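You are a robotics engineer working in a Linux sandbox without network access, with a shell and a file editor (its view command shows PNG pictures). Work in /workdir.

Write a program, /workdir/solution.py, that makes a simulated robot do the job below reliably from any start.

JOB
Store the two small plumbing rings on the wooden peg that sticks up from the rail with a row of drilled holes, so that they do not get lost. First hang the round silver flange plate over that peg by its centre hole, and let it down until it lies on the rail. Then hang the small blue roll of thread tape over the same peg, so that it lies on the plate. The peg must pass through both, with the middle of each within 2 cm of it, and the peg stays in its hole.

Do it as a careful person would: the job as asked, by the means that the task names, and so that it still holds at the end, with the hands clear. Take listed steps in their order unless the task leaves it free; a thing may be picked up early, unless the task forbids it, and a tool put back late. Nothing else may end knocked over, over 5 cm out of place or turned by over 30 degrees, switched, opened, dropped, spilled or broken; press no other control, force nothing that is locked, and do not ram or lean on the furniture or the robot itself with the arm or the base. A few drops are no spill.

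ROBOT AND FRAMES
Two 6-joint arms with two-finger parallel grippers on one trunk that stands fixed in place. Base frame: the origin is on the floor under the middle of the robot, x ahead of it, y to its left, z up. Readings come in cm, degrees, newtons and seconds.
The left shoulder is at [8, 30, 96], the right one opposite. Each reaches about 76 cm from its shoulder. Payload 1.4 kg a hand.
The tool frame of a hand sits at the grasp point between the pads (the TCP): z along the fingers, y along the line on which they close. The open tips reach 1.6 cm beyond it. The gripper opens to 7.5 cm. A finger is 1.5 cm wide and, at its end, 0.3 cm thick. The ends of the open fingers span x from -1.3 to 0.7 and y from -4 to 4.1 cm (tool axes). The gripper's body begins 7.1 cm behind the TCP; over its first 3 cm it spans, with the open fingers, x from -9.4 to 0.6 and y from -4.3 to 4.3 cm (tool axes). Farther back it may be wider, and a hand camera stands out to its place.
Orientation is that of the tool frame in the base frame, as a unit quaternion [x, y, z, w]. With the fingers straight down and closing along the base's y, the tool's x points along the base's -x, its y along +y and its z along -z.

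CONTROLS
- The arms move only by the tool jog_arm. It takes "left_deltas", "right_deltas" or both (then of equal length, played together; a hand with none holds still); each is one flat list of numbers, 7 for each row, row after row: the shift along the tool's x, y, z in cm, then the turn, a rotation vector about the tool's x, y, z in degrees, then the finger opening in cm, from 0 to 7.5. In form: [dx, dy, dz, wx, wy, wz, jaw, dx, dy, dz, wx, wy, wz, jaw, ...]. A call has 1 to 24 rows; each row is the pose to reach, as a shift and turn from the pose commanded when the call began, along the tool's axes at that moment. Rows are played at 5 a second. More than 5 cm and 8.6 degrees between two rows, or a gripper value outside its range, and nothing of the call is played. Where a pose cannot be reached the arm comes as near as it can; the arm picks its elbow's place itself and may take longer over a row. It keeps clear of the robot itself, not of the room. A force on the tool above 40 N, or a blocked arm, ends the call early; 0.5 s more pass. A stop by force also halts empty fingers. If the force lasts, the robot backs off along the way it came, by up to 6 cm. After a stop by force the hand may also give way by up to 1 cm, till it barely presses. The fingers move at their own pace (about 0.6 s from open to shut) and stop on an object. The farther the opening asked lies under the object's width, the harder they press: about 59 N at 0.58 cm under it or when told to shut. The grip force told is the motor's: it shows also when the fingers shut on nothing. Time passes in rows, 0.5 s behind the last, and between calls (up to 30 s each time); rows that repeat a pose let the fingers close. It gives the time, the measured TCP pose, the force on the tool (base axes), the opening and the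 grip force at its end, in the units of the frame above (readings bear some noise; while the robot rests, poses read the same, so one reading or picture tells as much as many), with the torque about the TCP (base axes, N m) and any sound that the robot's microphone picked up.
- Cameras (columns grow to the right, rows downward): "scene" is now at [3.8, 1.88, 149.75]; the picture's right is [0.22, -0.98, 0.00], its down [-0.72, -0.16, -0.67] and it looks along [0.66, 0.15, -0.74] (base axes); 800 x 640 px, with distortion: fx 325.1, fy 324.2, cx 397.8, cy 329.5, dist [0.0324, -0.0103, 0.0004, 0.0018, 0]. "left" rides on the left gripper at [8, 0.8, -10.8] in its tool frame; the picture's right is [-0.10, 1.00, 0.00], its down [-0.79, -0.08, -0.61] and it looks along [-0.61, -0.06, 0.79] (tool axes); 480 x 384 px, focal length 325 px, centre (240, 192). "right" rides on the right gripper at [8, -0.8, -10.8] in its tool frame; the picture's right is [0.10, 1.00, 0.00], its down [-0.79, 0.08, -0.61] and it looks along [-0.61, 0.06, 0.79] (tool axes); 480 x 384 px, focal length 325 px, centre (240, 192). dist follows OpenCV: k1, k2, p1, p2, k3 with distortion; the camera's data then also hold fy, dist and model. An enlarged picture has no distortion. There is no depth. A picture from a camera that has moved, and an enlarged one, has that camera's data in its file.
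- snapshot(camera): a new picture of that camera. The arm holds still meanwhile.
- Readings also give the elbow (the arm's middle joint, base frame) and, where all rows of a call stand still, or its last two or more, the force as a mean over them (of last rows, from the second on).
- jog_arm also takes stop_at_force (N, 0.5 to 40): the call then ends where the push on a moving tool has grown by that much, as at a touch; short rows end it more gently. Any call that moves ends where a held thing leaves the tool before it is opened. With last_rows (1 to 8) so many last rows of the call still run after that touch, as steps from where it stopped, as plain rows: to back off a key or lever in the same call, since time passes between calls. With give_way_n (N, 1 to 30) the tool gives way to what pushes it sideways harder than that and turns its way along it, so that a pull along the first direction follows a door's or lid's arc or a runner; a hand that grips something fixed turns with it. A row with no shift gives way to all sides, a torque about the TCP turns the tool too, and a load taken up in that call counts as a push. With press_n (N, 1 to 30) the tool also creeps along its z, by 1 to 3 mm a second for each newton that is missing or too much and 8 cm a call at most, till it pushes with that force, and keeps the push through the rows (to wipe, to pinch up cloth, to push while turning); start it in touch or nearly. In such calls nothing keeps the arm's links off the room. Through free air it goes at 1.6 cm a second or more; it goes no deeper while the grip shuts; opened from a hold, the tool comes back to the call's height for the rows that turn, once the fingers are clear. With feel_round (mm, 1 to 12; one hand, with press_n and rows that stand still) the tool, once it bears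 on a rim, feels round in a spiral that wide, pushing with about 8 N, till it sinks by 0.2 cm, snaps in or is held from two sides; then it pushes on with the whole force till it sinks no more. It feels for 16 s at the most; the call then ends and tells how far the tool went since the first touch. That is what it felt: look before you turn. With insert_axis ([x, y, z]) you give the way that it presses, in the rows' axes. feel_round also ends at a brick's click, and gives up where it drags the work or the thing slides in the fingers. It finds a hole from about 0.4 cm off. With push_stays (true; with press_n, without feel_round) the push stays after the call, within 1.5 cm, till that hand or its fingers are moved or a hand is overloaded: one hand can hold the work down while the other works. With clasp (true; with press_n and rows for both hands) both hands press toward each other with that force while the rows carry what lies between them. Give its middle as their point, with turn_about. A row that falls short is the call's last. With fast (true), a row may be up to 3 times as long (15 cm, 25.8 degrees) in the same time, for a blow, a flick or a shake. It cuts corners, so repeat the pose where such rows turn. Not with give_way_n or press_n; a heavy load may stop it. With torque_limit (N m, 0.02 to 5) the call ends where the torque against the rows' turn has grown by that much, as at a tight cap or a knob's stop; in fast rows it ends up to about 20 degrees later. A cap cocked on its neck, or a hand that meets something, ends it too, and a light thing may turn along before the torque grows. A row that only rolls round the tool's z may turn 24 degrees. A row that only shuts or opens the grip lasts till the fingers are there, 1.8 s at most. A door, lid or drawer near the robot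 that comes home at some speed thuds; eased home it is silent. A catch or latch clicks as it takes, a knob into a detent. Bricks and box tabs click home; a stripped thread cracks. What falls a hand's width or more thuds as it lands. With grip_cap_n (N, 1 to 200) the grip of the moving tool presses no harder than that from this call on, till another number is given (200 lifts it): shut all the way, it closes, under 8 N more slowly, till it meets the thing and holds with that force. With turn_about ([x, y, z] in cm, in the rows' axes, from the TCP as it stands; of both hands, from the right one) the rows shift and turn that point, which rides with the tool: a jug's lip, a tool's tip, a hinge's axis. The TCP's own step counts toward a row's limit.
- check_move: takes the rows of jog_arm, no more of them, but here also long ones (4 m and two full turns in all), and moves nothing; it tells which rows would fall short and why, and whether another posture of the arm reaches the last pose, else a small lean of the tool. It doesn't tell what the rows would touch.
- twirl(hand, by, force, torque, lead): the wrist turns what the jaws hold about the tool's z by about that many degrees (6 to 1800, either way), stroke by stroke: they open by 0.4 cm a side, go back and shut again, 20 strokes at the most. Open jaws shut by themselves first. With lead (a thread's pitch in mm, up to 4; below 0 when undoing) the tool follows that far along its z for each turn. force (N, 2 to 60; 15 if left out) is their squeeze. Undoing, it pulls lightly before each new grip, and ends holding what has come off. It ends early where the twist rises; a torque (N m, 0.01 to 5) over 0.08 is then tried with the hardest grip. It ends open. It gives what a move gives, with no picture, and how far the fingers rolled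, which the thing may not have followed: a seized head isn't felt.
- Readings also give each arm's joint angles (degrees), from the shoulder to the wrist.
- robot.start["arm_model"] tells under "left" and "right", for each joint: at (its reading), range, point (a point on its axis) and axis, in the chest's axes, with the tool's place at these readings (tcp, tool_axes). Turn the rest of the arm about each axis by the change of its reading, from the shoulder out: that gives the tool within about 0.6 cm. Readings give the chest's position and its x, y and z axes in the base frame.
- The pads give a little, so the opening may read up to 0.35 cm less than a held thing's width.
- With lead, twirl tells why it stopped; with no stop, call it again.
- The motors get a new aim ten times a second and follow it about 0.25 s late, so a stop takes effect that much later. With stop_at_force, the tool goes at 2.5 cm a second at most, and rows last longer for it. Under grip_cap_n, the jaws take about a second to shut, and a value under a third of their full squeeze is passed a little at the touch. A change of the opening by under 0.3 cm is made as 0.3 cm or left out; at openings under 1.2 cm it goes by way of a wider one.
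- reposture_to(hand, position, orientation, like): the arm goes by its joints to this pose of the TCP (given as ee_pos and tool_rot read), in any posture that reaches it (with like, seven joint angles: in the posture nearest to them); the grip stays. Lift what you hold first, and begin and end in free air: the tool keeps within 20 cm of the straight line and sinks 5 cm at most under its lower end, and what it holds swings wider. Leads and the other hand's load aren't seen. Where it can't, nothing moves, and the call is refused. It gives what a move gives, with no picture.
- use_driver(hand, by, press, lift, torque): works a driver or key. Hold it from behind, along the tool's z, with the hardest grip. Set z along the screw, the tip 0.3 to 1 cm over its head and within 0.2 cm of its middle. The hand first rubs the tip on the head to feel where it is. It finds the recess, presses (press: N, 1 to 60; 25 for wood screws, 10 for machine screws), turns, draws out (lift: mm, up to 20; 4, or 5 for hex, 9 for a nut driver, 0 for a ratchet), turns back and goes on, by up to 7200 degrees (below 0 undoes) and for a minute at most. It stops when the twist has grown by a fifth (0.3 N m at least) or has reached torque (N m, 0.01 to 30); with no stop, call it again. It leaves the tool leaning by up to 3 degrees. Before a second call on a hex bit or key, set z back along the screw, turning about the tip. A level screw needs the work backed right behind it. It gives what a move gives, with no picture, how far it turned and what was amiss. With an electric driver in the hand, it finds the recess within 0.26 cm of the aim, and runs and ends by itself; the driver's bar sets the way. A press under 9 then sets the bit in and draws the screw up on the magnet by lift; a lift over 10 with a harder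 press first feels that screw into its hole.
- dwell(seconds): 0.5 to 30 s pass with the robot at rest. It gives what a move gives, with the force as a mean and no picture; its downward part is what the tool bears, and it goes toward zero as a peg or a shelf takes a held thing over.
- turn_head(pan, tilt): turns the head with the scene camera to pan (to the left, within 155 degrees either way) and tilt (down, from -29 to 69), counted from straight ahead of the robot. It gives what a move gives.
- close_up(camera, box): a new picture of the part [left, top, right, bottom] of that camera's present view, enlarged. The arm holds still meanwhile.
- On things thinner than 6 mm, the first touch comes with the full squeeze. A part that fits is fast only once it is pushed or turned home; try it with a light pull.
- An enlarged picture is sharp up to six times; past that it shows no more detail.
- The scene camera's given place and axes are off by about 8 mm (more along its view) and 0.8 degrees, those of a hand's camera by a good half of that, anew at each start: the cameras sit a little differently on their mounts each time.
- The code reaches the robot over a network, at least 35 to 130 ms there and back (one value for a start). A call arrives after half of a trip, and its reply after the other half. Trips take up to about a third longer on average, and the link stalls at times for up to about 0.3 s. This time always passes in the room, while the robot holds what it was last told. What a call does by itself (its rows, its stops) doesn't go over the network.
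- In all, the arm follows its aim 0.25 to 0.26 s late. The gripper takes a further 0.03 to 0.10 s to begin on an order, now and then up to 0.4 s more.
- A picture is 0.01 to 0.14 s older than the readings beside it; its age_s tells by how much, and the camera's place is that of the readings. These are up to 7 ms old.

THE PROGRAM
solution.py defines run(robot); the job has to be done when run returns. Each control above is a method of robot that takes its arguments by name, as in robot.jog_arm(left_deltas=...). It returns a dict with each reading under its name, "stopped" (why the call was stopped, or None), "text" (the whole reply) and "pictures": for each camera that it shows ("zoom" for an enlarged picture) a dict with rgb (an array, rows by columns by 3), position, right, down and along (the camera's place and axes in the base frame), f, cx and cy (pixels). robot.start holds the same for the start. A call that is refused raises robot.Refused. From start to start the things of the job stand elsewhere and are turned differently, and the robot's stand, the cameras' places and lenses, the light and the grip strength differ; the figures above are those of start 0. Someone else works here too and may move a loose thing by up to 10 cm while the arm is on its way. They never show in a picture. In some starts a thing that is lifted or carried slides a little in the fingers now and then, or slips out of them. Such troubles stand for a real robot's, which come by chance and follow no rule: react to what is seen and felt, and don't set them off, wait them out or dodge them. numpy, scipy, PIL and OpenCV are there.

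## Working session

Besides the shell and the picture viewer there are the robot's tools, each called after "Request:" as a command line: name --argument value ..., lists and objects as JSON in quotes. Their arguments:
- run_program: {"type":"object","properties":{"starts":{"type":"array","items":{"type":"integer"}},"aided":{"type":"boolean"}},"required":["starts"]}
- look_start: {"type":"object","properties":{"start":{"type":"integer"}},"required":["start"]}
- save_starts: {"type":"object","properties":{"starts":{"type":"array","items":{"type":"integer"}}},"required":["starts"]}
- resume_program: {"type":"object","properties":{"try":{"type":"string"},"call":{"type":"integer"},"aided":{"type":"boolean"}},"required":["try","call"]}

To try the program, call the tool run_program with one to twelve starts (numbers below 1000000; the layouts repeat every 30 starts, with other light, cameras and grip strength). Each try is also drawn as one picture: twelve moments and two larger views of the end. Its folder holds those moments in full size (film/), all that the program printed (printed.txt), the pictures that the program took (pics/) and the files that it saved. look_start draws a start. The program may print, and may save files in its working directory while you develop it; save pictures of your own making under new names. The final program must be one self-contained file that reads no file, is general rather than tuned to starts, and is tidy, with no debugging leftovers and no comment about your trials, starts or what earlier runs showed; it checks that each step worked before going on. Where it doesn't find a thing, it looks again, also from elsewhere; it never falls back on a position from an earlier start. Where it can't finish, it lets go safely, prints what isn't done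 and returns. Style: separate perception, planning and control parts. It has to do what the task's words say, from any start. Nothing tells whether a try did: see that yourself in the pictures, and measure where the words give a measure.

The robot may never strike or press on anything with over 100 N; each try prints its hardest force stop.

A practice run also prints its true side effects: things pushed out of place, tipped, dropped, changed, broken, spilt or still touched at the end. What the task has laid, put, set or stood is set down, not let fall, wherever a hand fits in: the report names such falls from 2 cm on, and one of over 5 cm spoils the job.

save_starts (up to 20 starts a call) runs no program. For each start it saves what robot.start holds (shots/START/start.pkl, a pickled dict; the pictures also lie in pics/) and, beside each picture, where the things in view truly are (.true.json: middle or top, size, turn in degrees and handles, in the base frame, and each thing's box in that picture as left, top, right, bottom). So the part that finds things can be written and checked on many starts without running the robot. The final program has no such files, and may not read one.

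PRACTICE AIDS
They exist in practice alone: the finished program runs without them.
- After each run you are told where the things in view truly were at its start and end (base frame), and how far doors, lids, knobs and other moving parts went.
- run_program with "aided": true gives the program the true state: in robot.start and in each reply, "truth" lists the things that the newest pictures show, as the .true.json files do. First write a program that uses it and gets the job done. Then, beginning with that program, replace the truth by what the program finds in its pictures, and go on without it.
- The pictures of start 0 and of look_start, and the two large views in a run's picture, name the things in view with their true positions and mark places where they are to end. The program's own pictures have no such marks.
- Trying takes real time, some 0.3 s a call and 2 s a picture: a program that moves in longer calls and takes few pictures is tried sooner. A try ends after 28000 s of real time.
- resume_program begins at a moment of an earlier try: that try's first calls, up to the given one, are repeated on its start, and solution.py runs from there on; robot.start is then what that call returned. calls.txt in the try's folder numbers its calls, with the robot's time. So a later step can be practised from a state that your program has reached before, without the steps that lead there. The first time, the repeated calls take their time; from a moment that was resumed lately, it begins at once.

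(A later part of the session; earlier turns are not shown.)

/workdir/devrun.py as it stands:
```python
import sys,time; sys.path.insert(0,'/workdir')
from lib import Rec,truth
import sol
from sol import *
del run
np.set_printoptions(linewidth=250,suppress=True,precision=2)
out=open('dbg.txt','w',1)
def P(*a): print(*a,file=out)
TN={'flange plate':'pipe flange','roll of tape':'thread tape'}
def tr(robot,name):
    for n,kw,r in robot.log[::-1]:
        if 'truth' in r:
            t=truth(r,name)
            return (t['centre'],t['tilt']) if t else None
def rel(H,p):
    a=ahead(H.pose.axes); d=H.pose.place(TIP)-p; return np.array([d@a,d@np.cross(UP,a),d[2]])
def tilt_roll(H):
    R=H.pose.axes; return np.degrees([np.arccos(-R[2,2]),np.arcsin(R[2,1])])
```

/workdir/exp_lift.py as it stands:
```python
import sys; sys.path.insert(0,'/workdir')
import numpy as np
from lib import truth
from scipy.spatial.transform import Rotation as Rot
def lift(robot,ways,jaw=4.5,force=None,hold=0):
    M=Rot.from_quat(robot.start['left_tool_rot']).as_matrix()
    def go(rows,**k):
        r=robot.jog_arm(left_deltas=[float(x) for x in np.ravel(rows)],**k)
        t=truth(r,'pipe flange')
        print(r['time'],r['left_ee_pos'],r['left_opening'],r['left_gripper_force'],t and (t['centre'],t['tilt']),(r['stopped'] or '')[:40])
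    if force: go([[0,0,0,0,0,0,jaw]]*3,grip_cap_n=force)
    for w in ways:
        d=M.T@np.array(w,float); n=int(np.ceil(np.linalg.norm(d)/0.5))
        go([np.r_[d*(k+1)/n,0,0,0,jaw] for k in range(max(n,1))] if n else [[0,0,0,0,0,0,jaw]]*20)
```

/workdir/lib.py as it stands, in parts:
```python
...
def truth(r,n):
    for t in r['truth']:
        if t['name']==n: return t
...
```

Request:
resume_program --try "036_start62" --call 46 --aided true

```text
start 62: the program ran to its end; ended at 85 s after 14 calls; force stops 0; side effects: none; picture: runs/038_start62/film.png
truly, at the start (base frame, cm): pipe flange middle [60.0, 5.0, 90.5], turned 0.0 degrees; fitter's bench top top [98.0, 5.0, 90.0], turned 90.0 degrees; thread tape middle [57.7, 20.9, 90.7], turned 95.0 degrees; sanding disc middle [60.5, 32.0, 90.1], turned 0.0 degrees; cabinet knob middle [62.3, -32.0, 91.7], turned 65.0 degrees; cabinet knob middle [61.7, -36.8, 91.7], turned 70.0 degrees; hardware tray middle [66.0, -25.0, 91.5], turned 90.0 degrees; cabinet knob middle [66.8, -32.4, 91.7], turned 93.0 degrees; cabinet knob middle [66.4, -37.1, 91.7], turned 84.0 degrees; cup hinge middle [67.4, -25.4, 91.1], turned -171.0 degrees; wood glue bottle middle [63.0, 47.0, 98.4], turned 60.0 degrees; shelf pin middle [64.3, -12.4, 90.8], turned -163.0 degrees; joining peg middle [70.0, 23.5, 93.7], turned 0.0 degrees; cabinet knob middle [70.8, -32.3, 91.7], turned 95.0 degrees; cup hinge middle [67.5, -17.3, 91.1], turned -177.0 degrees; dowelled rail middle [70.0, 21.0, 91.7], turned 90.0 degrees
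truly, at the end (base frame, cm): pipe flange middle [57.1, 6.3, 90.5], turned 11.0 degrees; thread tape middle [57.7, 20.9, 90.7], turned 95.0 degrees; dowelled rail middle [70.0, 21.0, 91.7], turned 90.0 degrees; joining peg middle [70.0, 23.5, 93.7], turned 0.0 degrees; shelf pin middle [64.3, -12.4, 90.8], turned -163.0 degrees; cabinet knob middle [62.3, -32.0, 91.7], turned 65.0 degrees; cabinet knob middle [61.7, -36.8, 91.7], turned 70.0 degrees; shelf pin middle [68.3, -12.5, 90.8], turned -171.0 degrees; shelf pin middle [71.7, -12.4, 90.8], turned -165.0 degrees; sanding disc middle [60.5, 32.0, 90.1], turned 0.0 degrees; hardware tray middle [66.0, -25.0, 91.5], turned 90.0 degrees; cabinet knob middle [66.8, -32.4, 91.7], turned 93.0 degrees; cup hinge middle [67.5, -17.3, 91.1], turned -177.0 degrees; hinge stile screw middle [84.2, 5.1, 94.5], slid to 0.0 (shut 0.0, open 1.4); hinge stile screw middle [83.8, 0.9, 94.5], slid to 0.0 (shut 0.0, open 1.4); cabinet knob middle [66.4, -37.1, 91.7], turned 84.0 degrees
truly, parts that move: hinge stile screw slides from 0 (shut) to 14 (open) mm: 0 at the start, 0 to 0 on the way, 0 at the end
62.6 [51.62, 6.1, 90.26] 5.87 50.3 ([53.4, 6.1, 90.5], 0) 
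64.0 [51.42, 6.18, 90.39] 5.82 48.2 ([53.2, 6.2, 90.5], 1) 
65.1 [51.41, 6.22, 91.24] 5.82 47.7 ([53.2, 6.2, 91.3], 1) 
66.7 [53.54, 6.28, 93.12] 5.82 47.8 ([55.4, 6.3, 93.4], 1) 
68.6 [55.6, 6.3, 93.37] 4.49 0.0 ([57.1, 6.3, 90.5], 0) stopped in row 4 (left hand): the held t
69.8 [57.0, 6.22, 93.75] 4.49 0.1 ([57.1, 6.3, 90.5], 0) 
70.8 [57.0, 6.29, 94.57] 4.49 0.0 ([57.1, 6.3, 90.5], 0) 
71.8 [56.99, 6.33, 95.5] 4.49 0.1 ([57.1, 6.3, 90.5], 0) 
72.8 [57.02, 6.37, 96.44] 4.49 0.0 ([57.1, 6.3, 90.5], 0) 
73.8 [57.0, 6.37, 97.66] 4.49 0.1 ([57.1, 6.3, 90.5], 0) 
74.8 [57.03, 6.4, 98.7] 4.49 0.0 ([57.1, 6.3, 90.5], 0) 
79.3 [57.04, 6.4, 98.73] 4.49 0.0 ([57.1, 6.3, 90.5], 0) 
81.9 [56.86, 11.33, 97.55] 4.49 0.1 ([57.1, 6.3, 90.5], 0) 
84.5 [56.93, 6.64, 98.68] 4.49 0.0 ([57.1, 6.3, 90.5], 0)
```

```bash
cd /workdir; cat >> exp_lift.py <<'E'
def deep(robot,down,force):
    M=Rot.from_quat(robot.start['left_tool_rot']).as_matrix()
    def go(w,jaw,**k):
        d=M.T@np.array(w,float); n=max(int(np.ceil(np.linalg.norm(d)/0.5)),3)
        r=robot.jog_arm(left_deltas=[float(x) for k_ in range(n) for x in np.r_[d*(k_+1)/n,0,0,0,jaw]],**k)
        t=truth(r,'pipe flange')
        print(r['time'],r['left_ee_pos'],r['left_opening'],r['left_gripper_force'],t and (t['centre'],t['tilt']),(r['stopped'] or '')[:40])
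    go((-2,0,-down),7.5); go((2,0,0),7.5); go((0,0,0),6.5); go((0,0,0),4.5,grip_cap_n=force)
    for w in [(-0.5,0,1.5+down),(1,0,0.6),(2,0,0),(2,0,0),(1.5,0,0),(0,0,1),(0,0,2),(0,0,2),(0,5,0),(0,-5,0),(0,5,0),(0,-5,0)]: go(w,4.5)
E
cat > solution.py <<'E'
import sys; sys.path.insert(0,'/workdir')
from exp_lift import *
def run(robot): deep(robot,1.1,20)
E
```

```text
(no output)
```

Request:
resume_program --try "036_start62" --call 44 --aided true

```text
start 62: the program ran to its end; ended at 87 s after 16 calls; force stops 0; side effects: flange tipped; flange is still touched; picture: runs/039_start62/film.png
truly, at the start (base frame, cm): pipe flange middle [60.0, 5.0, 90.5], turned 0.0 degrees; fitter's bench top top [98.0, 5.0, 90.0], turned 90.0 degrees; thread tape middle [57.7, 20.9, 90.7], turned 95.0 degrees; sanding disc middle [60.5, 32.0, 90.1], turned 0.0 degrees; cabinet knob middle [62.3, -32.0, 91.7], turned 65.0 degrees; cabinet knob middle [61.7, -36.8, 91.7], turned 70.0 degrees; hardware tray middle [66.0, -25.0, 91.5], turned 90.0 degrees; cabinet knob middle [66.8, -32.4, 91.7], turned 93.0 degrees; cabinet knob middle [66.4, -37.1, 91.7], turned 84.0 degrees; cup hinge middle [67.4, -25.4, 91.1], turned -171.0 degrees; wood glue bottle middle [63.0, 47.0, 98.4], turned 60.0 degrees; shelf pin middle [64.3, -12.4, 90.8], turned -163.0 degrees; joining peg middle [70.0, 23.5, 93.7], turned 0.0 degrees; cabinet knob middle [70.8, -32.3, 91.7], turned 95.0 degrees; cup hinge middle [67.5, -17.3, 91.1], turned -177.0 degrees; dowelled rail middle [70.0, 21.0, 91.7], turned 90.0 degrees
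truly, at the end (base frame, cm): pipe flange middle [60.2, 6.7, 97.7], turned 6.0 degrees; thread tape middle [57.7, 20.9, 90.7], turned 95.0 degrees; dowelled rail middle [70.0, 21.0, 91.7], turned 90.0 degrees; joining peg middle [70.0, 23.5, 93.7], turned 0.0 degrees; shelf pin middle [64.3, -12.4, 90.8], turned -163.0 degrees; shelf pin middle [68.3, -12.5, 90.8], turned -171.0 degrees; cabinet knob middle [62.3, -32.0, 91.7], turned 65.0 degrees; cabinet knob middle [61.7, -36.8, 91.7], turned 70.0 degrees; shelf pin middle [71.7, -12.4, 90.8], turned -165.0 degrees; hinge stile screw middle [84.2, 5.1, 94.5], slid to 0.0 (shut 0.0, open 1.4); hinge stile screw middle [83.8, 0.9, 94.5], slid to 0.0 (shut 0.0, open 1.4); cup hinge middle [67.5, -17.3, 91.1], turned -177.0 degrees; hinge stile middle [84.0, 3.0, 91.6], turned 84.0 degrees; hardware tray middle [66.0, -25.0, 91.5], turned 90.0 degrees; cabinet knob middle [66.8, -32.4, 91.7], turned 93.0 degrees; cabinet knob middle [66.4, -37.1, 91.7], turned 84.0 degrees
truly, parts that move: hinge stile screw slides from 0 (shut) to 14 (open) mm: 0 at the start, 0 to 0 on the way, 0 at the end
59.9 [50.19, 6.36, 88.01] 7.5 0.1 ([53.4, 6.2, 90.5], 0) 
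61.3 [51.6, 6.05, 89.38] 7.48 0.1 ([53.4, 6.2, 90.5], 0) 
62.6 [51.61, 5.98, 89.34] 6.5 0.1 ([53.4, 6.2, 90.5], 0) 
64.2 [51.61, 5.96, 89.34] 5.85 20.3 ([53.5, 5.9, 90.5], 0) 
66.0 [51.39, 6.2, 90.09] 5.85 19.9 ([53.3, 6.2, 91.1], 1) 
67.2 [52.23, 6.1, 91.88] 5.85 20.3 ([54.1, 6.1, 93.0], 0) 
68.6 [54.61, 6.21, 92.33] 5.83 20.2 ([56.6, 6.2, 92.7], 53) 
70.0 [56.67, 6.17, 92.43] 5.83 19.6 ([58.6, 6.2, 92.8], 53) 
71.3 [58.14, 6.19, 92.41] 5.83 19.9 ([60.1, 6.2, 92.8], 53) 
72.7 [58.09, 6.25, 93.18] 5.83 20.2 ([60.1, 6.2, 93.5], 53) 
74.1 [58.09, 6.32, 95.05] 5.83 20.2 ([60.1, 6.3, 95.4], 53) 
75.5 [58.15, 6.38, 97.32] 5.83 19.8 ([60.1, 6.3, 97.7], 53) 
78.4 [58.08, 11.3, 96.05] 5.83 19.6 ([60.1, 11.3, 96.3], 55) 
81.2 [58.21, 6.51, 97.31] 5.83 19.8 ([60.3, 6.7, 97.7], 53) 
84.0 [58.12, 11.2, 96.06] 5.83 19.3 ([60.1, 11.1, 96.3], 55) 
86.7 [58.13, 6.55, 97.32] 5.83 19.8 ([60.2, 6.7, 97.7], 53)
```

```bash
cd /workdir; grep -n "" runs/036_start63/calls.txt | sed -n 72,78p | cut -c1-60; cat > solution.py <<'E'
import sys; sys.path.insert(0,'/workdir')
from exp_lift import *
def run(robot):
    for f in (5,3,2,1,1,1):
        r=robot.jog_arm(left_deltas=[0,0,0,0,0,0,4.5]*4,grip_cap_n=f); t=truth(r,'pipe flange')
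        print(f,r['time'],r['left_ee_pos'],r['left_opening'],r['left_gripper_force'],t and (t['centre'],t['tilt']),(r['stopped'] or '')[:40])
E
```

```text
72:72 106.7 s snapshot
73:73 108.8 s jog_arm
74:74 108.9 s snapshot
75:75 110.6 s jog_arm
76:76 110.7 s snapshot
77:77 112.8 s jog_arm
78:78 112.9 s snapshot
```

Request:
resume_program --try "036_start63" --call 74 --aided true

```text
start 63: the program ran to its end; ended at 120 s after 6 calls; force stops 0; side effects: flange is still touched; picture: runs/040_start63/film.png
truly, at the start (base frame, cm): pipe flange middle [60.0, 0.0, 90.5], turned 0.0 degrees; fitter's bench top top [98.0, 0.0, 90.0], turned 90.0 degrees; thread tape middle [60.9, 9.9, 90.7], turned 141.0 degrees; shelf pin middle [60.0, -25.0, 90.8], turned 178.0 degrees; sanding disc middle [60.5, 27.0, 90.1], turned 0.0 degrees; hardware tray middle [66.0, -30.0, 91.5], turned 90.0 degrees; wood glue bottle middle [63.0, 42.0, 98.4], turned 60.0 degrees; shelf pin middle [64.3, -17.4, 90.8], turned -163.0 degrees; cup hinge middle [67.4, -30.4, 91.1], turned -171.0 degrees; cup hinge middle [67.5, -22.3, 91.1], turned -177.0 degrees; shelf pin middle [68.3, -17.5, 90.8], turned -171.0 degrees; cabinet knob middle [70.8, -37.3, 91.7], turned 95.0 degrees; joining peg middle [70.0, 18.5, 93.7], turned 0.0 degrees; dowelled rail middle [70.0, 16.0, 91.7], turned 90.0 degrees; shelf pin middle [71.7, -17.4, 90.8], turned -165.0 degrees; drawer pull middle [67.0, -60.0, 90.5], turned 97.0 degrees
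truly, at the end (base frame, cm): pipe flange middle [70.0, 18.3, 95.5], turned -10.0 degrees; fitter's bench top top [98.0, 0.0, 90.0], turned 90.0 degrees; thread tape middle [60.9, 9.9, 90.7], turned 141.0 degrees; joining peg middle [70.0, 18.5, 93.7], turned 0.0 degrees; dowelled rail middle [70.0, 16.0, 91.7], turned 90.0 degrees; sanding disc middle [60.5, 27.0, 90.1], turned 0.0 degrees; shelf pin middle [60.0, -25.0, 90.8], turned 178.0 degrees; filled rail middle [87.0, 30.0, 90.9], turned 86.0 degrees; wood glue bottle middle [63.0, 42.0, 98.4], turned 60.0 degrees; hinge stile screw middle [84.2, 0.1, 94.5], slid to 0.0 (shut 0.0, open 1.4); hardware tray middle [66.0, -30.0, 91.5], turned 90.0 degrees; hinge stile middle [84.0, -2.0, 91.6], turned 84.0 degrees; shelf pin middle [64.3, -17.4, 90.8], turned -163.0 degrees; hinge stile screw middle [83.8, -4.1, 94.5], slid to 0.0 (shut 0.0, open 1.4); cup hinge middle [67.4, -30.4, 91.1], turned -171.0 degrees; carpenter pencil middle [97.0, 13.0, 90.4], turned 20.0 degrees
truly, parts that move: drill chuck turns from 0 (shut) to 360 (open) degrees: 0 at the start, 0 to 0 on the way, 0 at the end; hinge stile screw slides from 0 (shut) to 14 (open) mm: 0 at the start, 0 to 0 on the way, 0 at the end
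5 110.3 [68.14, 18.57, 96.71] 5.95 6.8 ([70.0, 18.3, 95.5], 5) 
3 111.7 [68.14, 18.57, 96.72] 5.95 6.8 ([70.0, 18.3, 95.5], 5) 
2 113.2 [68.14, 18.57, 96.72] 5.95 5.6 ([70.0, 18.3, 95.5], 5) 
1 115.1 [68.09, 18.49, 96.7] 5.95 5.6 ([70.0, 18.3, 95.5], 5) 
1 117.6 [68.15, 18.66, 96.67] 5.95 5.8 ([70.0, 18.3, 95.5], 5) 
1 119.6 [68.12, 18.65, 96.67] 5.95 5.6 ([70.0, 18.3, 95.5], 5)
```

```bash
cd /workdir; sed -n 50,58p runs/036_start60/calls.txt | tr '\n' ';'; python - <<'E'
s=open('exp_lift.py').read()
s=s.replace("def deep(robot,down,force):","def deep(robot,down,force,ways):").replace("[(-0.5,0,1.5+down),(1,0,0.6),(2,0,0),(2,0,0),(1.5,0,0),(0,0,1),(0,0,2),(0,0,2),(0,5,0),(0,-5,0),(0,5,0),(0,-5,0)]","ways").replace("np.linalg.norm(d)/0.5)),3)","np.linalg.norm(d)/(0.5 if np.linalg.norm(d)<6 else 1.5))),3)")
open('exp_lift.py','w').write(s)
E
cat > solution.py <<'E'
import sys; sys.path.insert(0,'/workdir')
from exp_lift import *
def run(robot): deep(robot,1.0,20,[(-0.5,0,3),(5,0,6),(0,7,0),(0,-7,0),(0,7,0),(0,-7,0),(0,7,0),(0,-7,0),(0,7,0),(0,-7,0)])
E
```

```text
50 73.1 s snapshot;51 75.3 s jog_arm;52 75.4 s snapshot;53 76.8 s jog_arm;54 78.4 s jog_arm;55 82.2 s jog_arm;56 82.3 s snapshot;57 86.3 s jog_arm;58 87.7 s jog_arm;
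```

Request:
resume_program --try "036_start62" --call 44 --aided true

```text
start 62: the program ran to its end; ended at 81 s after 14 calls; force stops 0; side effects: flange is still touched; picture: runs/041_start62/film.png
truly, at the start (base frame, cm): pipe flange middle [60.0, 5.0, 90.5], turned 0.0 degrees; fitter's bench top top [98.0, 5.0, 90.0], turned 90.0 degrees; thread tape middle [57.7, 20.9, 90.7], turned 95.0 degrees; sanding disc middle [60.5, 32.0, 90.1], turned 0.0 degrees; cabinet knob middle [62.3, -32.0, 91.7], turned 65.0 degrees; cabinet knob middle [61.7, -36.8, 91.7], turned 70.0 degrees; hardware tray middle [66.0, -25.0, 91.5], turned 90.0 degrees; cabinet knob middle [66.8, -32.4, 91.7], turned 93.0 degrees; cabinet knob middle [66.4, -37.1, 91.7], turned 84.0 degrees; cup hinge middle [67.4, -25.4, 91.1], turned -171.0 degrees; wood glue bottle middle [63.0, 47.0, 98.4], turned 60.0 degrees; shelf pin middle [64.3, -12.4, 90.8], turned -163.0 degrees; joining peg middle [70.0, 23.5, 93.7], turned 0.0 degrees; cabinet knob middle [70.8, -32.3, 91.7], turned 95.0 degrees; cup hinge middle [67.5, -17.3, 91.1], turned -177.0 degrees; dowelled rail middle [70.0, 21.0, 91.7], turned 90.0 degrees
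truly, at the end (base frame, cm): pipe flange middle [58.5, 6.6, 99.3], turned 2.0 degrees; thread tape middle [57.7, 20.9, 90.7], turned 95.0 degrees; dowelled rail middle [70.0, 21.0, 91.7], turned 90.0 degrees; shelf pin middle [64.3, -12.4, 90.8], turned -163.0 degrees; joining peg middle [70.0, 23.5, 93.7], turned 0.0 degrees; cabinet knob middle [62.3, -32.0, 91.7], turned 65.0 degrees; cabinet knob middle [61.7, -36.8, 91.7], turned 70.0 degrees; shelf pin middle [68.3, -12.5, 90.8], turned -171.0 degrees; shelf pin middle [71.7, -12.4, 90.8], turned -165.0 degrees; sanding disc middle [60.5, 32.0, 90.1], turned 0.0 degrees; hardware tray middle [66.0, -25.0, 91.5], turned 90.0 degrees; cup hinge middle [67.5, -17.3, 91.1], turned -177.0 degrees; cabinet knob middle [66.8, -32.4, 91.7], turned 93.0 degrees; cabinet knob middle [66.4, -37.1, 91.7], turned 84.0 degrees; hinge stile screw middle [84.2, 5.1, 94.5], slid to 0.0 (shut 0.0, open 1.4); hinge stile screw middle [83.8, 0.9, 94.5], slid to 0.0 (shut 0.0, open 1.4)
truly, parts that move: hinge stile screw slides from 0 (shut) to 14 (open) mm: 0 at the start, 0 to 0 on the way, 0 at the end
59.9 [50.21, 6.35, 88.13] 7.5 0.1 ([53.4, 6.2, 90.5], 0) 
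61.3 [51.59, 6.04, 89.48] 7.48 0.0 ([53.4, 6.2, 90.5], 0) 
62.6 [51.61, 5.99, 89.43] 6.5 0.1 ([53.4, 6.2, 90.5], 0) 
64.2 [51.61, 6.0, 89.43] 5.87 19.3 ([53.4, 6.0, 90.5], 0) 
66.2 [51.39, 6.16, 90.64] 5.87 18.9 ([53.2, 6.1, 91.6], 1) 
68.0 [56.52, 6.32, 98.33] 5.87 19.2 ([58.3, 6.3, 99.4], 1) 
69.6 [56.52, 13.31, 97.0] 5.87 19.2 ([58.4, 13.3, 98.0], 1) 
71.2 [56.61, 6.43, 98.3] 5.87 19.3 ([58.5, 6.5, 99.3], 1) 
72.7 [56.6, 13.25, 97.06] 5.87 19.3 ([58.5, 13.2, 98.0], 1) 
74.3 [56.58, 6.34, 98.25] 5.87 19.2 ([58.5, 6.5, 99.3], 1) 
75.9 [56.64, 13.24, 96.91] 5.87 19.3 ([58.5, 13.2, 97.9], 1) 
77.5 [56.6, 6.44, 98.35] 5.87 18.7 ([58.5, 6.6, 99.4], 0) 
79.1 [56.79, 13.24, 97.06] 5.87 18.6 ([58.6, 13.2, 98.0], 1) 
80.7 [56.6, 6.52, 98.19] 5.87 19.1 ([58.5, 6.7, 99.2], 0)
```

Request:
resume_program --try "036_start60" --call 52 --aided true

```text
start 60: the program ran to its end; ended at 98 s after 14 calls; force stops 0; side effects: flange is still touched; picture: runs/042_start60/film.png
truly, at the start (base frame, cm): pipe flange middle [55.0, 5.0, 90.5], turned 0.0 degrees; fitter's bench top top [93.0, 5.0, 90.0], turned 90.0 degrees; thread tape middle [64.5, 5.8, 90.7], turned -92.0 degrees; sanding disc middle [55.5, 32.0, 90.1], turned 0.0 degrees; cabinet knob middle [57.3, -32.0, 91.7], turned 65.0 degrees; shelf pin middle [55.0, -20.0, 90.8], turned 178.0 degrees; hardware tray middle [61.0, -25.0, 91.5], turned 90.0 degrees; cabinet knob middle [61.8, -32.4, 91.7], turned 93.0 degrees; cup hinge middle [62.4, -25.4, 91.1], turned -171.0 degrees; wood glue bottle middle [58.0, 47.0, 98.4], turned 60.0 degrees; cabinet knob middle [65.8, -32.3, 91.7], turned 95.0 degrees; shelf pin middle [59.3, -12.4, 90.8], turned -163.0 degrees; joining peg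 middle [65.0, 23.5, 93.7], turned 0.0 degrees; cup hinge middle [62.5, -17.3, 91.1], turned -177.0 degrees; dowelled rail middle [65.0, 21.0, 91.7], turned 90.0 degrees; shelf pin middle [63.3, -12.5, 90.8], turned -171.0 degrees
truly, at the end (base frame, cm): pipe flange middle [53.3, 13.4, 99.4], turned 9.0 degrees; fitter's bench top top [93.0, 5.0, 90.0], turned 90.0 degrees; thread tape middle [64.5, 5.8, 90.7], turned -92.0 degrees; dowelled rail middle [65.0, 21.0, 91.7], turned 90.0 degrees; cabinet knob middle [57.3, -32.0, 91.7], turned 65.0 degrees; shelf pin middle [55.0, -20.0, 90.8], turned 178.0 degrees; sanding disc middle [55.5, 32.0, 90.1], turned 0.0 degrees; hardware tray middle [61.0, -25.0, 91.5], turned 90.0 degrees; cabinet knob middle [61.8, -32.4, 91.7], turned 93.0 degrees; cup hinge middle [62.4, -25.4, 91.1], turned -171.0 degrees; cabinet knob middle [65.8, -32.3, 91.7], turned 95.0 degrees; shelf pin middle [59.3, -12.4, 90.8], turned -163.0 degrees; cup hinge middle [62.5, -17.3, 91.1], turned -177.0 degrees; hinge stile screw middle [79.2, 5.1, 94.5], slid to 0.0 (shut 0.0, open 1.4); shelf pin middle [63.3, -12.5, 90.8], turned -171.0 degrees; hinge stile middle [79.0, 3.0, 91.6], turned 84.0 degrees
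truly, parts that move: hinge stile screw slides from 0 (shut) to 14 (open) mm: 0 at the start, 0 to 0 on the way, 0 at the end
77.0 [45.22, 13.18, 88.96] 7.48 0.1 ([48.4, 13.0, 90.5], 0) 
78.4 [46.59, 13.17, 89.38] 7.44 0.1 ([48.4, 13.0, 90.5], 0) 
79.6 [46.6, 13.24, 89.38] 6.48 0.3 ([48.4, 13.0, 90.5], 0) 
81.4 [46.6, 13.24, 89.37] 5.88 18.0 ([48.4, 13.3, 90.5], 0) 
83.4 [46.44, 13.13, 91.47] 5.88 17.0 ([48.3, 13.4, 92.5], 0) 
85.2 [51.48, 13.17, 98.47] 5.88 17.4 ([53.2, 13.2, 99.6], 1) 
86.7 [51.62, 20.07, 97.73] 5.88 17.6 ([53.4, 20.1, 98.8], 1) 
88.3 [51.46, 13.23, 98.48] 5.88 18.0 ([53.3, 13.5, 99.6], 1) 
89.9 [51.53, 20.08, 97.8] 5.88 17.1 ([53.3, 20.1, 98.8], 1) 
91.5 [51.46, 13.25, 98.36] 5.88 17.3 ([53.3, 13.5, 99.5], 1) 
93.1 [51.58, 20.18, 97.68] 5.88 17.3 ([53.4, 20.2, 98.7], 1) 
94.7 [51.49, 13.25, 98.29] 5.88 17.5 ([53.3, 13.5, 99.4], 1) 
96.3 [51.62, 20.01, 97.87] 5.88 17.2 ([53.4, 20.0, 98.9], 1) 
97.9 [51.48, 13.13, 98.37] 5.88 17.3 ([53.3, 13.4, 99.4], 1)
```

```bash
cd /workdir; wc -l src/*.py devjob.py; cat src/p0_head.py; cat build.py; cat ed.py
```

```text
    4 src/p0_head.py
   69 src/p1_geometry.py
  115 src/p2_shapes.py
  199 src/p3_fit.py
  169 src/p4_find.py
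  250 src/p5_plan.py
  162 src/p6_arm.py
  438 src/p7_job.py
   51 devjob.py
 1457 total
import cv2
import numpy as np
from scipy.spatial.transform import Rotation
from scipy.stats import qmc
import glob,sys
out=sys.argv[1] if len(sys.argv)>1 else '/workdir/sol.py'
open(out,'w').write('\n\n'.join(open(f).read() for f in sorted(glob.glob('/workdir/src/p*.py'))))
def sub(p,a,b,new):
    p=F[p]; s=open(p).read(); i=s.index(a); j=s.index(b,i) if b else len(s); open(p,'w').write(s[:i]+new+s[j:])
def rep(p,a,b):
    p=F[p]; s=open(p).read(); assert s.count(a)==1,(s.count(a),a); open(p,'w').write(s.replace(a,b))
import glob
F={int(f.split('/')[-1][1]):f for f in glob.glob('/workdir/src/p*.py')}; F['dev']='/workdir/devjob.py'
```

```bash
cd /workdir; ls src; cat src/p5*.py
```

```text
p0_head.py
p1_geometry.py
p2_shapes.py
p3_fit.py
p4_find.py
p5_plan.py
p6_arm.py
p7_job.py
# --------------------------------------------------------------------------
# Planning
# --------------------------------------------------------------------------

TIP = np.array([0.5, 0.0, 1.6])
WIDE_OPEN = 7.5

# The plate's rim tapers upward, so fingers cannot hold it while it lies on a flat top. It is raked to the
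# bench's edge until it juts out, where the fingers reach below the rim and pinch it. Where the left hand
# cannot rake it from its place, it is first towed by its hole.
INSET = 0.88         # of the plate's middle from the edge, with which it still lies firm
MAX_INSET = 1.12     # farther in, the fingers would squeeze the plate away
SAFE_INSET = 3.2     # farther out, towing would tip the plate
SLIDE_TILT = 36      # of the tool, which lets the hand's camera see the plate well
RAKE_OPENING = 3.0
RAKE_BEYOND = 3.7    # how far beyond the plate's middle the fingertips come down
RAKE_TOUCH = 3.0     # and how far beyond it they are as they touch it
PINCH_TILT = 43      # of the tool, which sets the front edges of the fingers upright
FINGER_FRONT = 0.65  # how far these edges then stand ahead of the fingertips
PINCH_DEPTH = 1.22   # of the fingertips below the plate, so that these edges and not the corners meet it
GRASP_HEIGHT = 0.45  # of the fingertips over the roll's underside


def heading_of(vector):
    return np.degrees(np.arctan2(vector[1], vector[0]))


def flat(vector):
    return vector * [1, 1, 0]


def ahead(axes):
    """The level direction in which a tilted tool points."""
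    return unit(flat(axes[:, 2]))


def upright(pose):
    return Pose(pose.origin, turn_onto(pose.axes[:, 2], UP) @ pose.axes)


def tool_axes(heading, tilt, normal=UP):
    """Fingers tilted from straight down toward a heading, closing within the plane of that normal."""
    along = turn(heading * UP) @ turn([0, -tilt, 0]) @ -UP
    across = unit(np.cross(normal, along))
    return np.column_stack([np.cross(across, along), across, along])


def tips_at(point, axes):
    """The tool's pose that puts the middle between the fingertips at a point."""
    return Pose(point - axes @ TIP, axes)


def holding_at(point, axes, held):
    """The tool's pose that puts the middle of a held ring's underside at a point."""
    return Pose(point - axes @ held.origin, axes)


def pointing_at(hand, point, tilt):
    """The pose with the fingertips at a point, and the hand in line with its shoulder."""
    return tips_at(point, tool_axes(heading_of(point - hand.kinematics.shoulder), tilt))


def least_tilt(hand, point):
    """The least tilt of the tool with which the fingertips reach a point with ease."""
    return next((tilt for tilt in range(30, 62, 2) if hand.reaches(pointing_at(hand, point, tilt), 38)), 62)


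def hand_points(opening):
    """Points on the outside of the fingers, the gripper's body and the camera, in the tool's frame."""
    levels = [-7.1, -4.3, -2.9, -1.2, 0.2, 1.6]
    points = []
    for z in np.linspace(-7.1, 1.6, 14):
        far = np.interp(z, levels, [-9.4, -5.5, -4.5, -3.0, -1.8, -0.5])
        thickness = np.interp(z, levels, [2.5, 2.05, 1.45, 0.75, 0.45, 0.25])
        points += [(x, side * (opening / 2 + y), z)
                   for x in np.linspace(0.55, far, 4) for y in (0, thickness) for side in (-1, 1)]
    camera = np.array(np.meshgrid(*[(-1.5, 0, 1.5)] * 3)).reshape(3, -1).T - [0, 0, 1]
    return np.vstack([points, camera @ turn([0, -37.5, 0]).T + [8, 0, -10.8]])


class Layout:
    """Where the things are, as the hands see them."""

    def __init__(self, rail, rail_pose, edge):
        self.rail, self.rail_pose, self.edge = rail, rail_pose, edge
        self.rings = {}

    @property
    def peg(self):
        return self.rail_pose.place(self.rail.peg_foot)

    @property
    def bench_height(self):
        return self.peg[2] - Rail.HEIGHT

    @property
    def inward(self):
        return self.edge.axes[:, 0]

    def inset(self, point):
        """How far in from the bench's front edge a point lies."""
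        return self.edge.local(point)[0]

    def note(self, ring, pose):
        """Enter a ring that was found from afar, where a small lean cannot be told."""
        if pose is not None:
            self.rings[ring] = pose if pose.lean > 10 else Pose(pose.origin)

    def shift(self, shift):
        """Move all of it, as when a hand sees one of its things a little off."""
        self.rail_pose, self.edge = self.rail_pose.shifted(shift), self.edge.shifted(shift)
        self.rings = {ring: pose.shifted(shift) for ring, pose in self.rings.items()}

    def seat(self, ring):
        return Pose(self.peg + ring.seat * UP)

    def lies_on_bench(self, ring):
        return self.rings[ring].lean < 10 and self.rings[ring].origin[2] < self.bench_height + 1.0

    def is_seated(self, ring, pose):
        offset = pose.origin - self.seat(ring).origin
        return np.hypot(*offset[:2]) < 1.0 and abs(offset[2]) < (0.4 if ring is ROLL else 1.0) and pose.lean < 10

    def clearance(self, points, ignored):
        """The distances from points to the nearest of the rail, the peg and the rings but one."""
        def to_cylinder(shape, pose):
            local = pose.local(points)
            return np.maximum(np.linalg.norm(flat(local), axis=-1) - shape.radius, local[..., 2] - shape.height)
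        local = self.rail_pose.local(points)
        gaps = [np.maximum(self.rail.low - local, local - self.rail.high).max(axis=-1), to_cylinder(PEG, Pose(self.peg))]
        gaps += [to_cylinder(ring.shape, pose) for ring, pose in self.rings.items() if ring is not ignored]
        return np.min(gaps, axis=0)

    def pinch_pose(self, point, gap, height):
        """The tool's pose before a point, with the fingers' front edges a gap short of the bench's edge."""
        back = self.inset(point) + FINGER_FRONT + gap
        return tips_at(point - back * self.inward + height * UP, tool_axes(heading_of(self.inward), PINCH_TILT))


def plan_approach(hand, layout, ring):
    """The tool's axes for going into the plate's hole or round the roll, clear of the rest; or None."""
    lying = layout.rings[ring]
    point = lying.place(GRASP_HEIGHT * UP)
    radial = heading_of(point - hand.kinematics.shoulder)
    if ring is PLATE:
        points, wanted = hand_points(0), SLIDE_TILT
    else:
        points, wanted = hand_points(ring.opening), least_tilt(hand, layout.peg + (PEG.height + 1.5) * UP)
    options = []
    for offset in range(-45, 46, 5):
        for tilt in range(32, 51, 2):
            pose = tips_at(point, tool_axes(radial + offset, tilt, lying.axes[:, 2]))
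            gap = layout.clearance(pose.place(points), ring).min()
            if gap > -0.2:
                cost = abs(offset) / 10 + abs(tilt - wanted) / 3 + 8 * abs(pose.axes[2, 1])
                cost += 4 * max(1.3 - gap, 0) + 10 * max(0.3 - gap, 0)
                options.append((cost, pose))
    for _, pose in sorted(options, key=lambda option: option[0]):
        if hand.reaches(pose, 40) and hand.reaches(pose.shifted(2 * UP), 33):
            return pose.axes
    return None


def crowding(layout, starts, ends):
    """How far, on average, other things come into the room that the plate needs on straight ways."""
    points = np.linspace(*np.broadcast_arrays(starts, ends), 20)
    points[..., 2] = layout.bench_height
    return np.maximum(FLANGE.radius + 1.0 - layout.clearance(points, PLATE), 0).mean(axis=0)


def plan_rake(hand, layout, middle, margin=0):
    """The tool's axes with which a hand rakes the plate from there to where it can pinch it; or None.

    `margin` is how many degrees of the elbow's bend are to be kept in reserve.
    """
    square, points = heading_of(layout.inward), hand_points(RAKE_OPENING)
    radial = heading_of(middle - hand.kinematics.shoulder)
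    for tilt in range(SLIDE_TILT, 45, 4):
        for offset in (0, 10, 20, 30):
            axes = tool_axes(square + np.sign(radial - square) * offset, tilt)
            pose = tips_at(middle + RAKE_BEYOND * ahead(axes), axes)
            slot = middle - (layout.inset(middle) - INSET) / (ahead(axes) @ layout.inward) * ahead(axes)
            if (crowding(layout, middle, slot) < 0.3 - margin / 25
                    and layout.clearance(pose.place(points), PLATE).min() > 0.6 + margin / 10
                    and hand.reaches(pose.shifted(UP), 38 + margin)
                    and hand.reaches(layout.pinch_pose(slot, -4.5, 3), 30 + margin)):
                return axes
    return None


def plan_tow(hand, raker, layout):
    """The points through which a hand tows the plate to where `raker` can go on with it; or None."""
    def cost(starts, ends):
        return np.linalg.norm(ends - starts, axis=-1) * (1 + 6 * crowding(layout, starts, ends))

    start, inward, along = layout.rings[PLATE].origin, layout.inward, layout.edge.axes[:, 1]
    inset = layout.inset(start)
    detours = np.array([start + depth * inward + side * along for side in np.arange(-9, 9.1, 1.5)
                        for depth in np.arange(-9, 4.6, 1.5) if depth == side == 0 or inset + depth > SAFE_INSET])
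    first_legs = cost(start, detours) + 1.0 * np.any(detours != start, axis=1)
    options = []
    for side in range(-20, 21):
        goal = start + side * along + (SAFE_INSET - inset) * inward
        costs = first_legs + cost(detours, goal)
        options.append((costs.min(), [point for point in (detours[costs.argmin()], goal) if np.any(point != start)]))
    for _, way in sorted(options, key=lambda option: option[0]):
        if (all(hand.reaches(pointing_at(hand, point, 46)) for point in way)
                and plan_rake(raker, layout, way[-1] + 0.7 * inward, margin=5) is not None):
            return way
    return None


def plan_holding(hand, held, point):
    """The tool's axes that bring a held ring to a point as level as the arm's reach allows; or None."""
    level = turn_onto((hand.pose @ held).axes[:, 2], UP) @ hand.pose.axes
    level = turn((heading_of(point - hand.kinematics.shoulder) - heading_of(level[:, 2])) * UP) @ level
    tilt = np.degrees(np.arccos(-level[2, 2]))
    for pitch in np.arange(min(54 - tilt, 0), 19, 2):
        axes = turn(pitch * np.cross(ahead(level), UP)) @ level
        if pitch > -16 and abs(level[2, 1]) < 0.2 and hand.reaches(holding_at(point, axes, held), 38):
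            return axes
    return None


def plan_spot(hands, layout, ring):
    """A free spot on the bench, close to where a ring was, at which these hands can work on it; or None."""
    def is_good(spot):
        poses = [pointing_at(hand, spot + GRASP_HEIGHT * UP, 46) for hand in hands]
        points = np.vstack([ring.hull(Pose(spot))] + [pose.place(hand_points(WIDE_OPEN)) for pose in poses])
        return (layout.inset(spot) > SAFE_INSET + 1 and layout.clearance(points, ring).min() > 1.3
                and all(hand.reaches(pose.shifted(2 * UP), 40) for hand, pose in zip(hands, poses)))

    was = np.r_[layout.rings[ring].origin[:2], layout.bench_height]
    shifts = sorted(([x, y, 0] for x in range(-16, 17) for y in range(-20, 21)), key=np.linalg.norm)
    return next((was + shift for shift in shifts if is_good(was + shift)), None)


def plan_carry(hand, layout, goal, ring=None, held=None):
    """Poses from where the hand is to a goal: up first, but no higher than the things on the way need."""
    start, points = hand.pose, hand_points(hand.reading("opening"))
    if ring:
        points = np.vstack([points, ring.hull(held)])
    for lift in np.arange(1.5, 12, 0.5):
        raised = start.shifted(lift * UP)
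        over = goal.shifted(max(raised.origin[2] - goal.origin[2], 0) * UP)
        way = [raised.moved(raised.step_to(over) * share) for share in np.linspace(0, 1, 25)]
        gaps = [layout.clearance(pose.place(points), ring).min() for pose in way]
        if min(gaps) > min(2.0, gaps[-1] - 0.1) and raised.place(TIP)[2] > layout.bench_height + 2.5:
            break
    return raised, over, goal
```

```bash
cd /workdir; cat src/p6*.py
```

```text
# --------------------------------------------------------------------------
# Control: the arm
# --------------------------------------------------------------------------

class Kinematics:
    """The arm's six moving joints, from the model that the robot tells."""

    ELBOW = 2

    def __init__(self, start, hand):
        model, chest = start["arm_model"][hand], Pose(start["chest position"], np.transpose(start["chest axes"]))
        limits = np.array(model["range"], float)
        self.moving = limits[:, 1] > limits[:, 0]
        self.limits = limits[self.moving] + [3, -3]
        self.rest = np.array(model["at"], float)[self.moving]
        self.points = chest.place(np.array(model["point"])[self.moving])
        self.axes = unit(np.array(model["axis"])[self.moving]) @ chest.axes.T
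        self.tool = chest @ Pose(model["tcp"], Rotation.from_matrix(np.transpose(model["tool_axes"])).as_matrix())
        self.shoulder = self.points[0]

    def forward(self, angles):
        """The tool's pose, and its step for one degree of each joint."""
        link, lines = Pose(np.zeros(3)), []
        for point, axis, angle in zip(self.points, self.axes, angles - self.rest):
            lines.append((link.place(point), link.axes @ axis))
            rotation = turn(axis * angle)
            link = link @ Pose(point - rotation @ point, rotation)
        tool = link @ self.tool
        columns = [np.r_[np.radians(np.cross(axis, tool.origin - point)), axis] for point, axis in lines]
        return tool, np.column_stack(columns)

    def solve(self, pose):
        """Joint angles for a pose, or None if it is out of reach."""
        angles = self.rest.copy()
        for _ in range(40):
            tool, jacobian = self.forward(angles)
            step = tool.step_to(pose)
            if np.abs(step).max() < 0.01:
                return angles
            change = np.linalg.solve(jacobian.T @ jacobian + 1e-5 * np.eye(6), jacobian.T @ step)
            angles = np.clip(angles + change / max(1, np.abs(change).max() / 15), *self.limits.T)
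            angles[self.ELBOW] = max(angles[self.ELBOW], 18)
        return None

    def reaches(self, pose, bend):
        """Whether the arm gets there with its elbow still bent by that many degrees."""
        angles = self.solve(pose)
        return angles is not None and angles[self.ELBOW] >= bend

    def within_reach(self, pose):
        """The pose, drawn in toward the shoulder or else tilted away from it as far as is needed."""
        inward = unit(flat(self.shoulder - pose.origin))
        for distance in np.arange(0, 12, 0.25):
            for tilt in (0, 4 * distance):
                eased = pose.moved(np.r_[distance * inward, tilt * np.cross(UP, inward)])
                if self.reaches(eased, 26):
                    return eased
        return pose


class Hand:
    """An arm with its gripper and camera.

    Its poses are the readings, turned by `skew`: the sag of the arm, as told by
    things of known orientation that the camera has seen.
    """

    def __init__(self, robot, name):
        self.robot, self.name = robot, name
        self.kinematics = Kinematics(robot.start, name)
        self.reply = robot.start
        self.skew = np.eye(3)
        self.home = self.command = self.read_pose
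        self.jaw = WIDE_OPEN
        self.calibrated = False
        self.mount = self.home.inverse() @ camera_pose(robot.start["pictures"][name])

    def reading(self, what):
        return self.reply[f"{self.name}_{what}"]

    @property
    def read_pose(self):
        return Pose(self.reading("ee_pos"), Rotation.from_quat(self.reading("tool_rot")).as_matrix())

    @property
    def pose(self):
        read = self.read_pose
        return Pose(read.origin, self.skew @ read.axes)

    @property
    def lag(self):
        """How far the tool lies from its command; shifting the command by this takes the strain off the arm."""
        return self.read_pose.origin - self.command.origin

    def as_read(self, pose):
        return Pose(pose.origin, self.skew.T @ pose.axes)

    def reaches(self, pose, bend=36):
        return self.kinematics.reaches(self.as_read(pose), bend)

    # ---- seeing

    def _picture(self):
        return self.robot.snapshot(camera=self.name)["pictures"][self.name]

    def look(self):
        """A new picture, with the fingers masked out."""
        view = View(self._picture(), self.pose @ self.mount)
        for outline in Fingers(self.reading("opening")).outlines:
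            view.cover(self.pose.place(outline), 1)
        return view

    def calibrate(self):
        """Find where the camera truly sits, from the outline of the fingers."""
        fit = find_fingers(View(self._picture(), self.mount), self.reading("opening"))
        if fit:
            self.mount, self.calibrated = fit.inverse() @ self.mount, True

    def align(self, view, seen, true_axes):
        """Correct the skew, and the view, by a thing whose axes are known; give its pose after the correction."""
        sag = turn_vector(true_axes @ seen.axes.T @ self.skew)
        if np.linalg.norm(sag) > 10:
            return seen
        self.skew = turn(sag)
        relative, view.camera = view.camera.inverse() @ seen, self.pose @ self.mount
        return view.camera @ relative

    # ---- moving

    def _play(self, commands, **options):
        while commands:
            rows = []
            for command in commands[:24]:
                relative = self.command.inverse() @ command
                rows += [*relative.origin, *turn_vector(relative.axes), self.jaw]
            self.reply = self.robot.jog_arm(**{f"{self.name}_deltas": [float(n) for n in rows]}, **options)
            self.command, commands = commands[:24][-1], commands[24:]
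            if self.reply["stopped"] or "out of reach" in self.reply["text"] or np.linalg.norm(self.lag) > 6:
                self.command = self.read_pose
                return False
        return True

    def _follow(self, commands, pace):
        rows = [self.kinematics.within_reach(row) for row in subdivide(self.command, commands, pace, 5)]
        rows = subdivide(self.command, rows, 4.5, 8)
        return self._play(rows + 2 * rows[-1:])

    def travel(self, *poses, pace=2.0):
        """Go through poses in free air, to within the centimetre or so by which the joints lag."""
        return self._follow([self.as_read(pose) for pose in poses], pace)

    def nudge(self, pose, pace=0.4):
        """Make a short move, keeping the lag that the joints have now."""
        return self._follow([self.command.moved(self.read_pose.step_to(self.as_read(pose)))], pace)

    def push(self, *shifts):
        """Take the command through these shifts from where it is, whatever the fingers touch."""
        return self._follow([self.command.shifted(shift) for shift in shifts], 0.5)

    def grip(self, opening, force=200):
        self.jaw = opening
        return self._play([self.command] * 3, grip_cap_n=force)
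```

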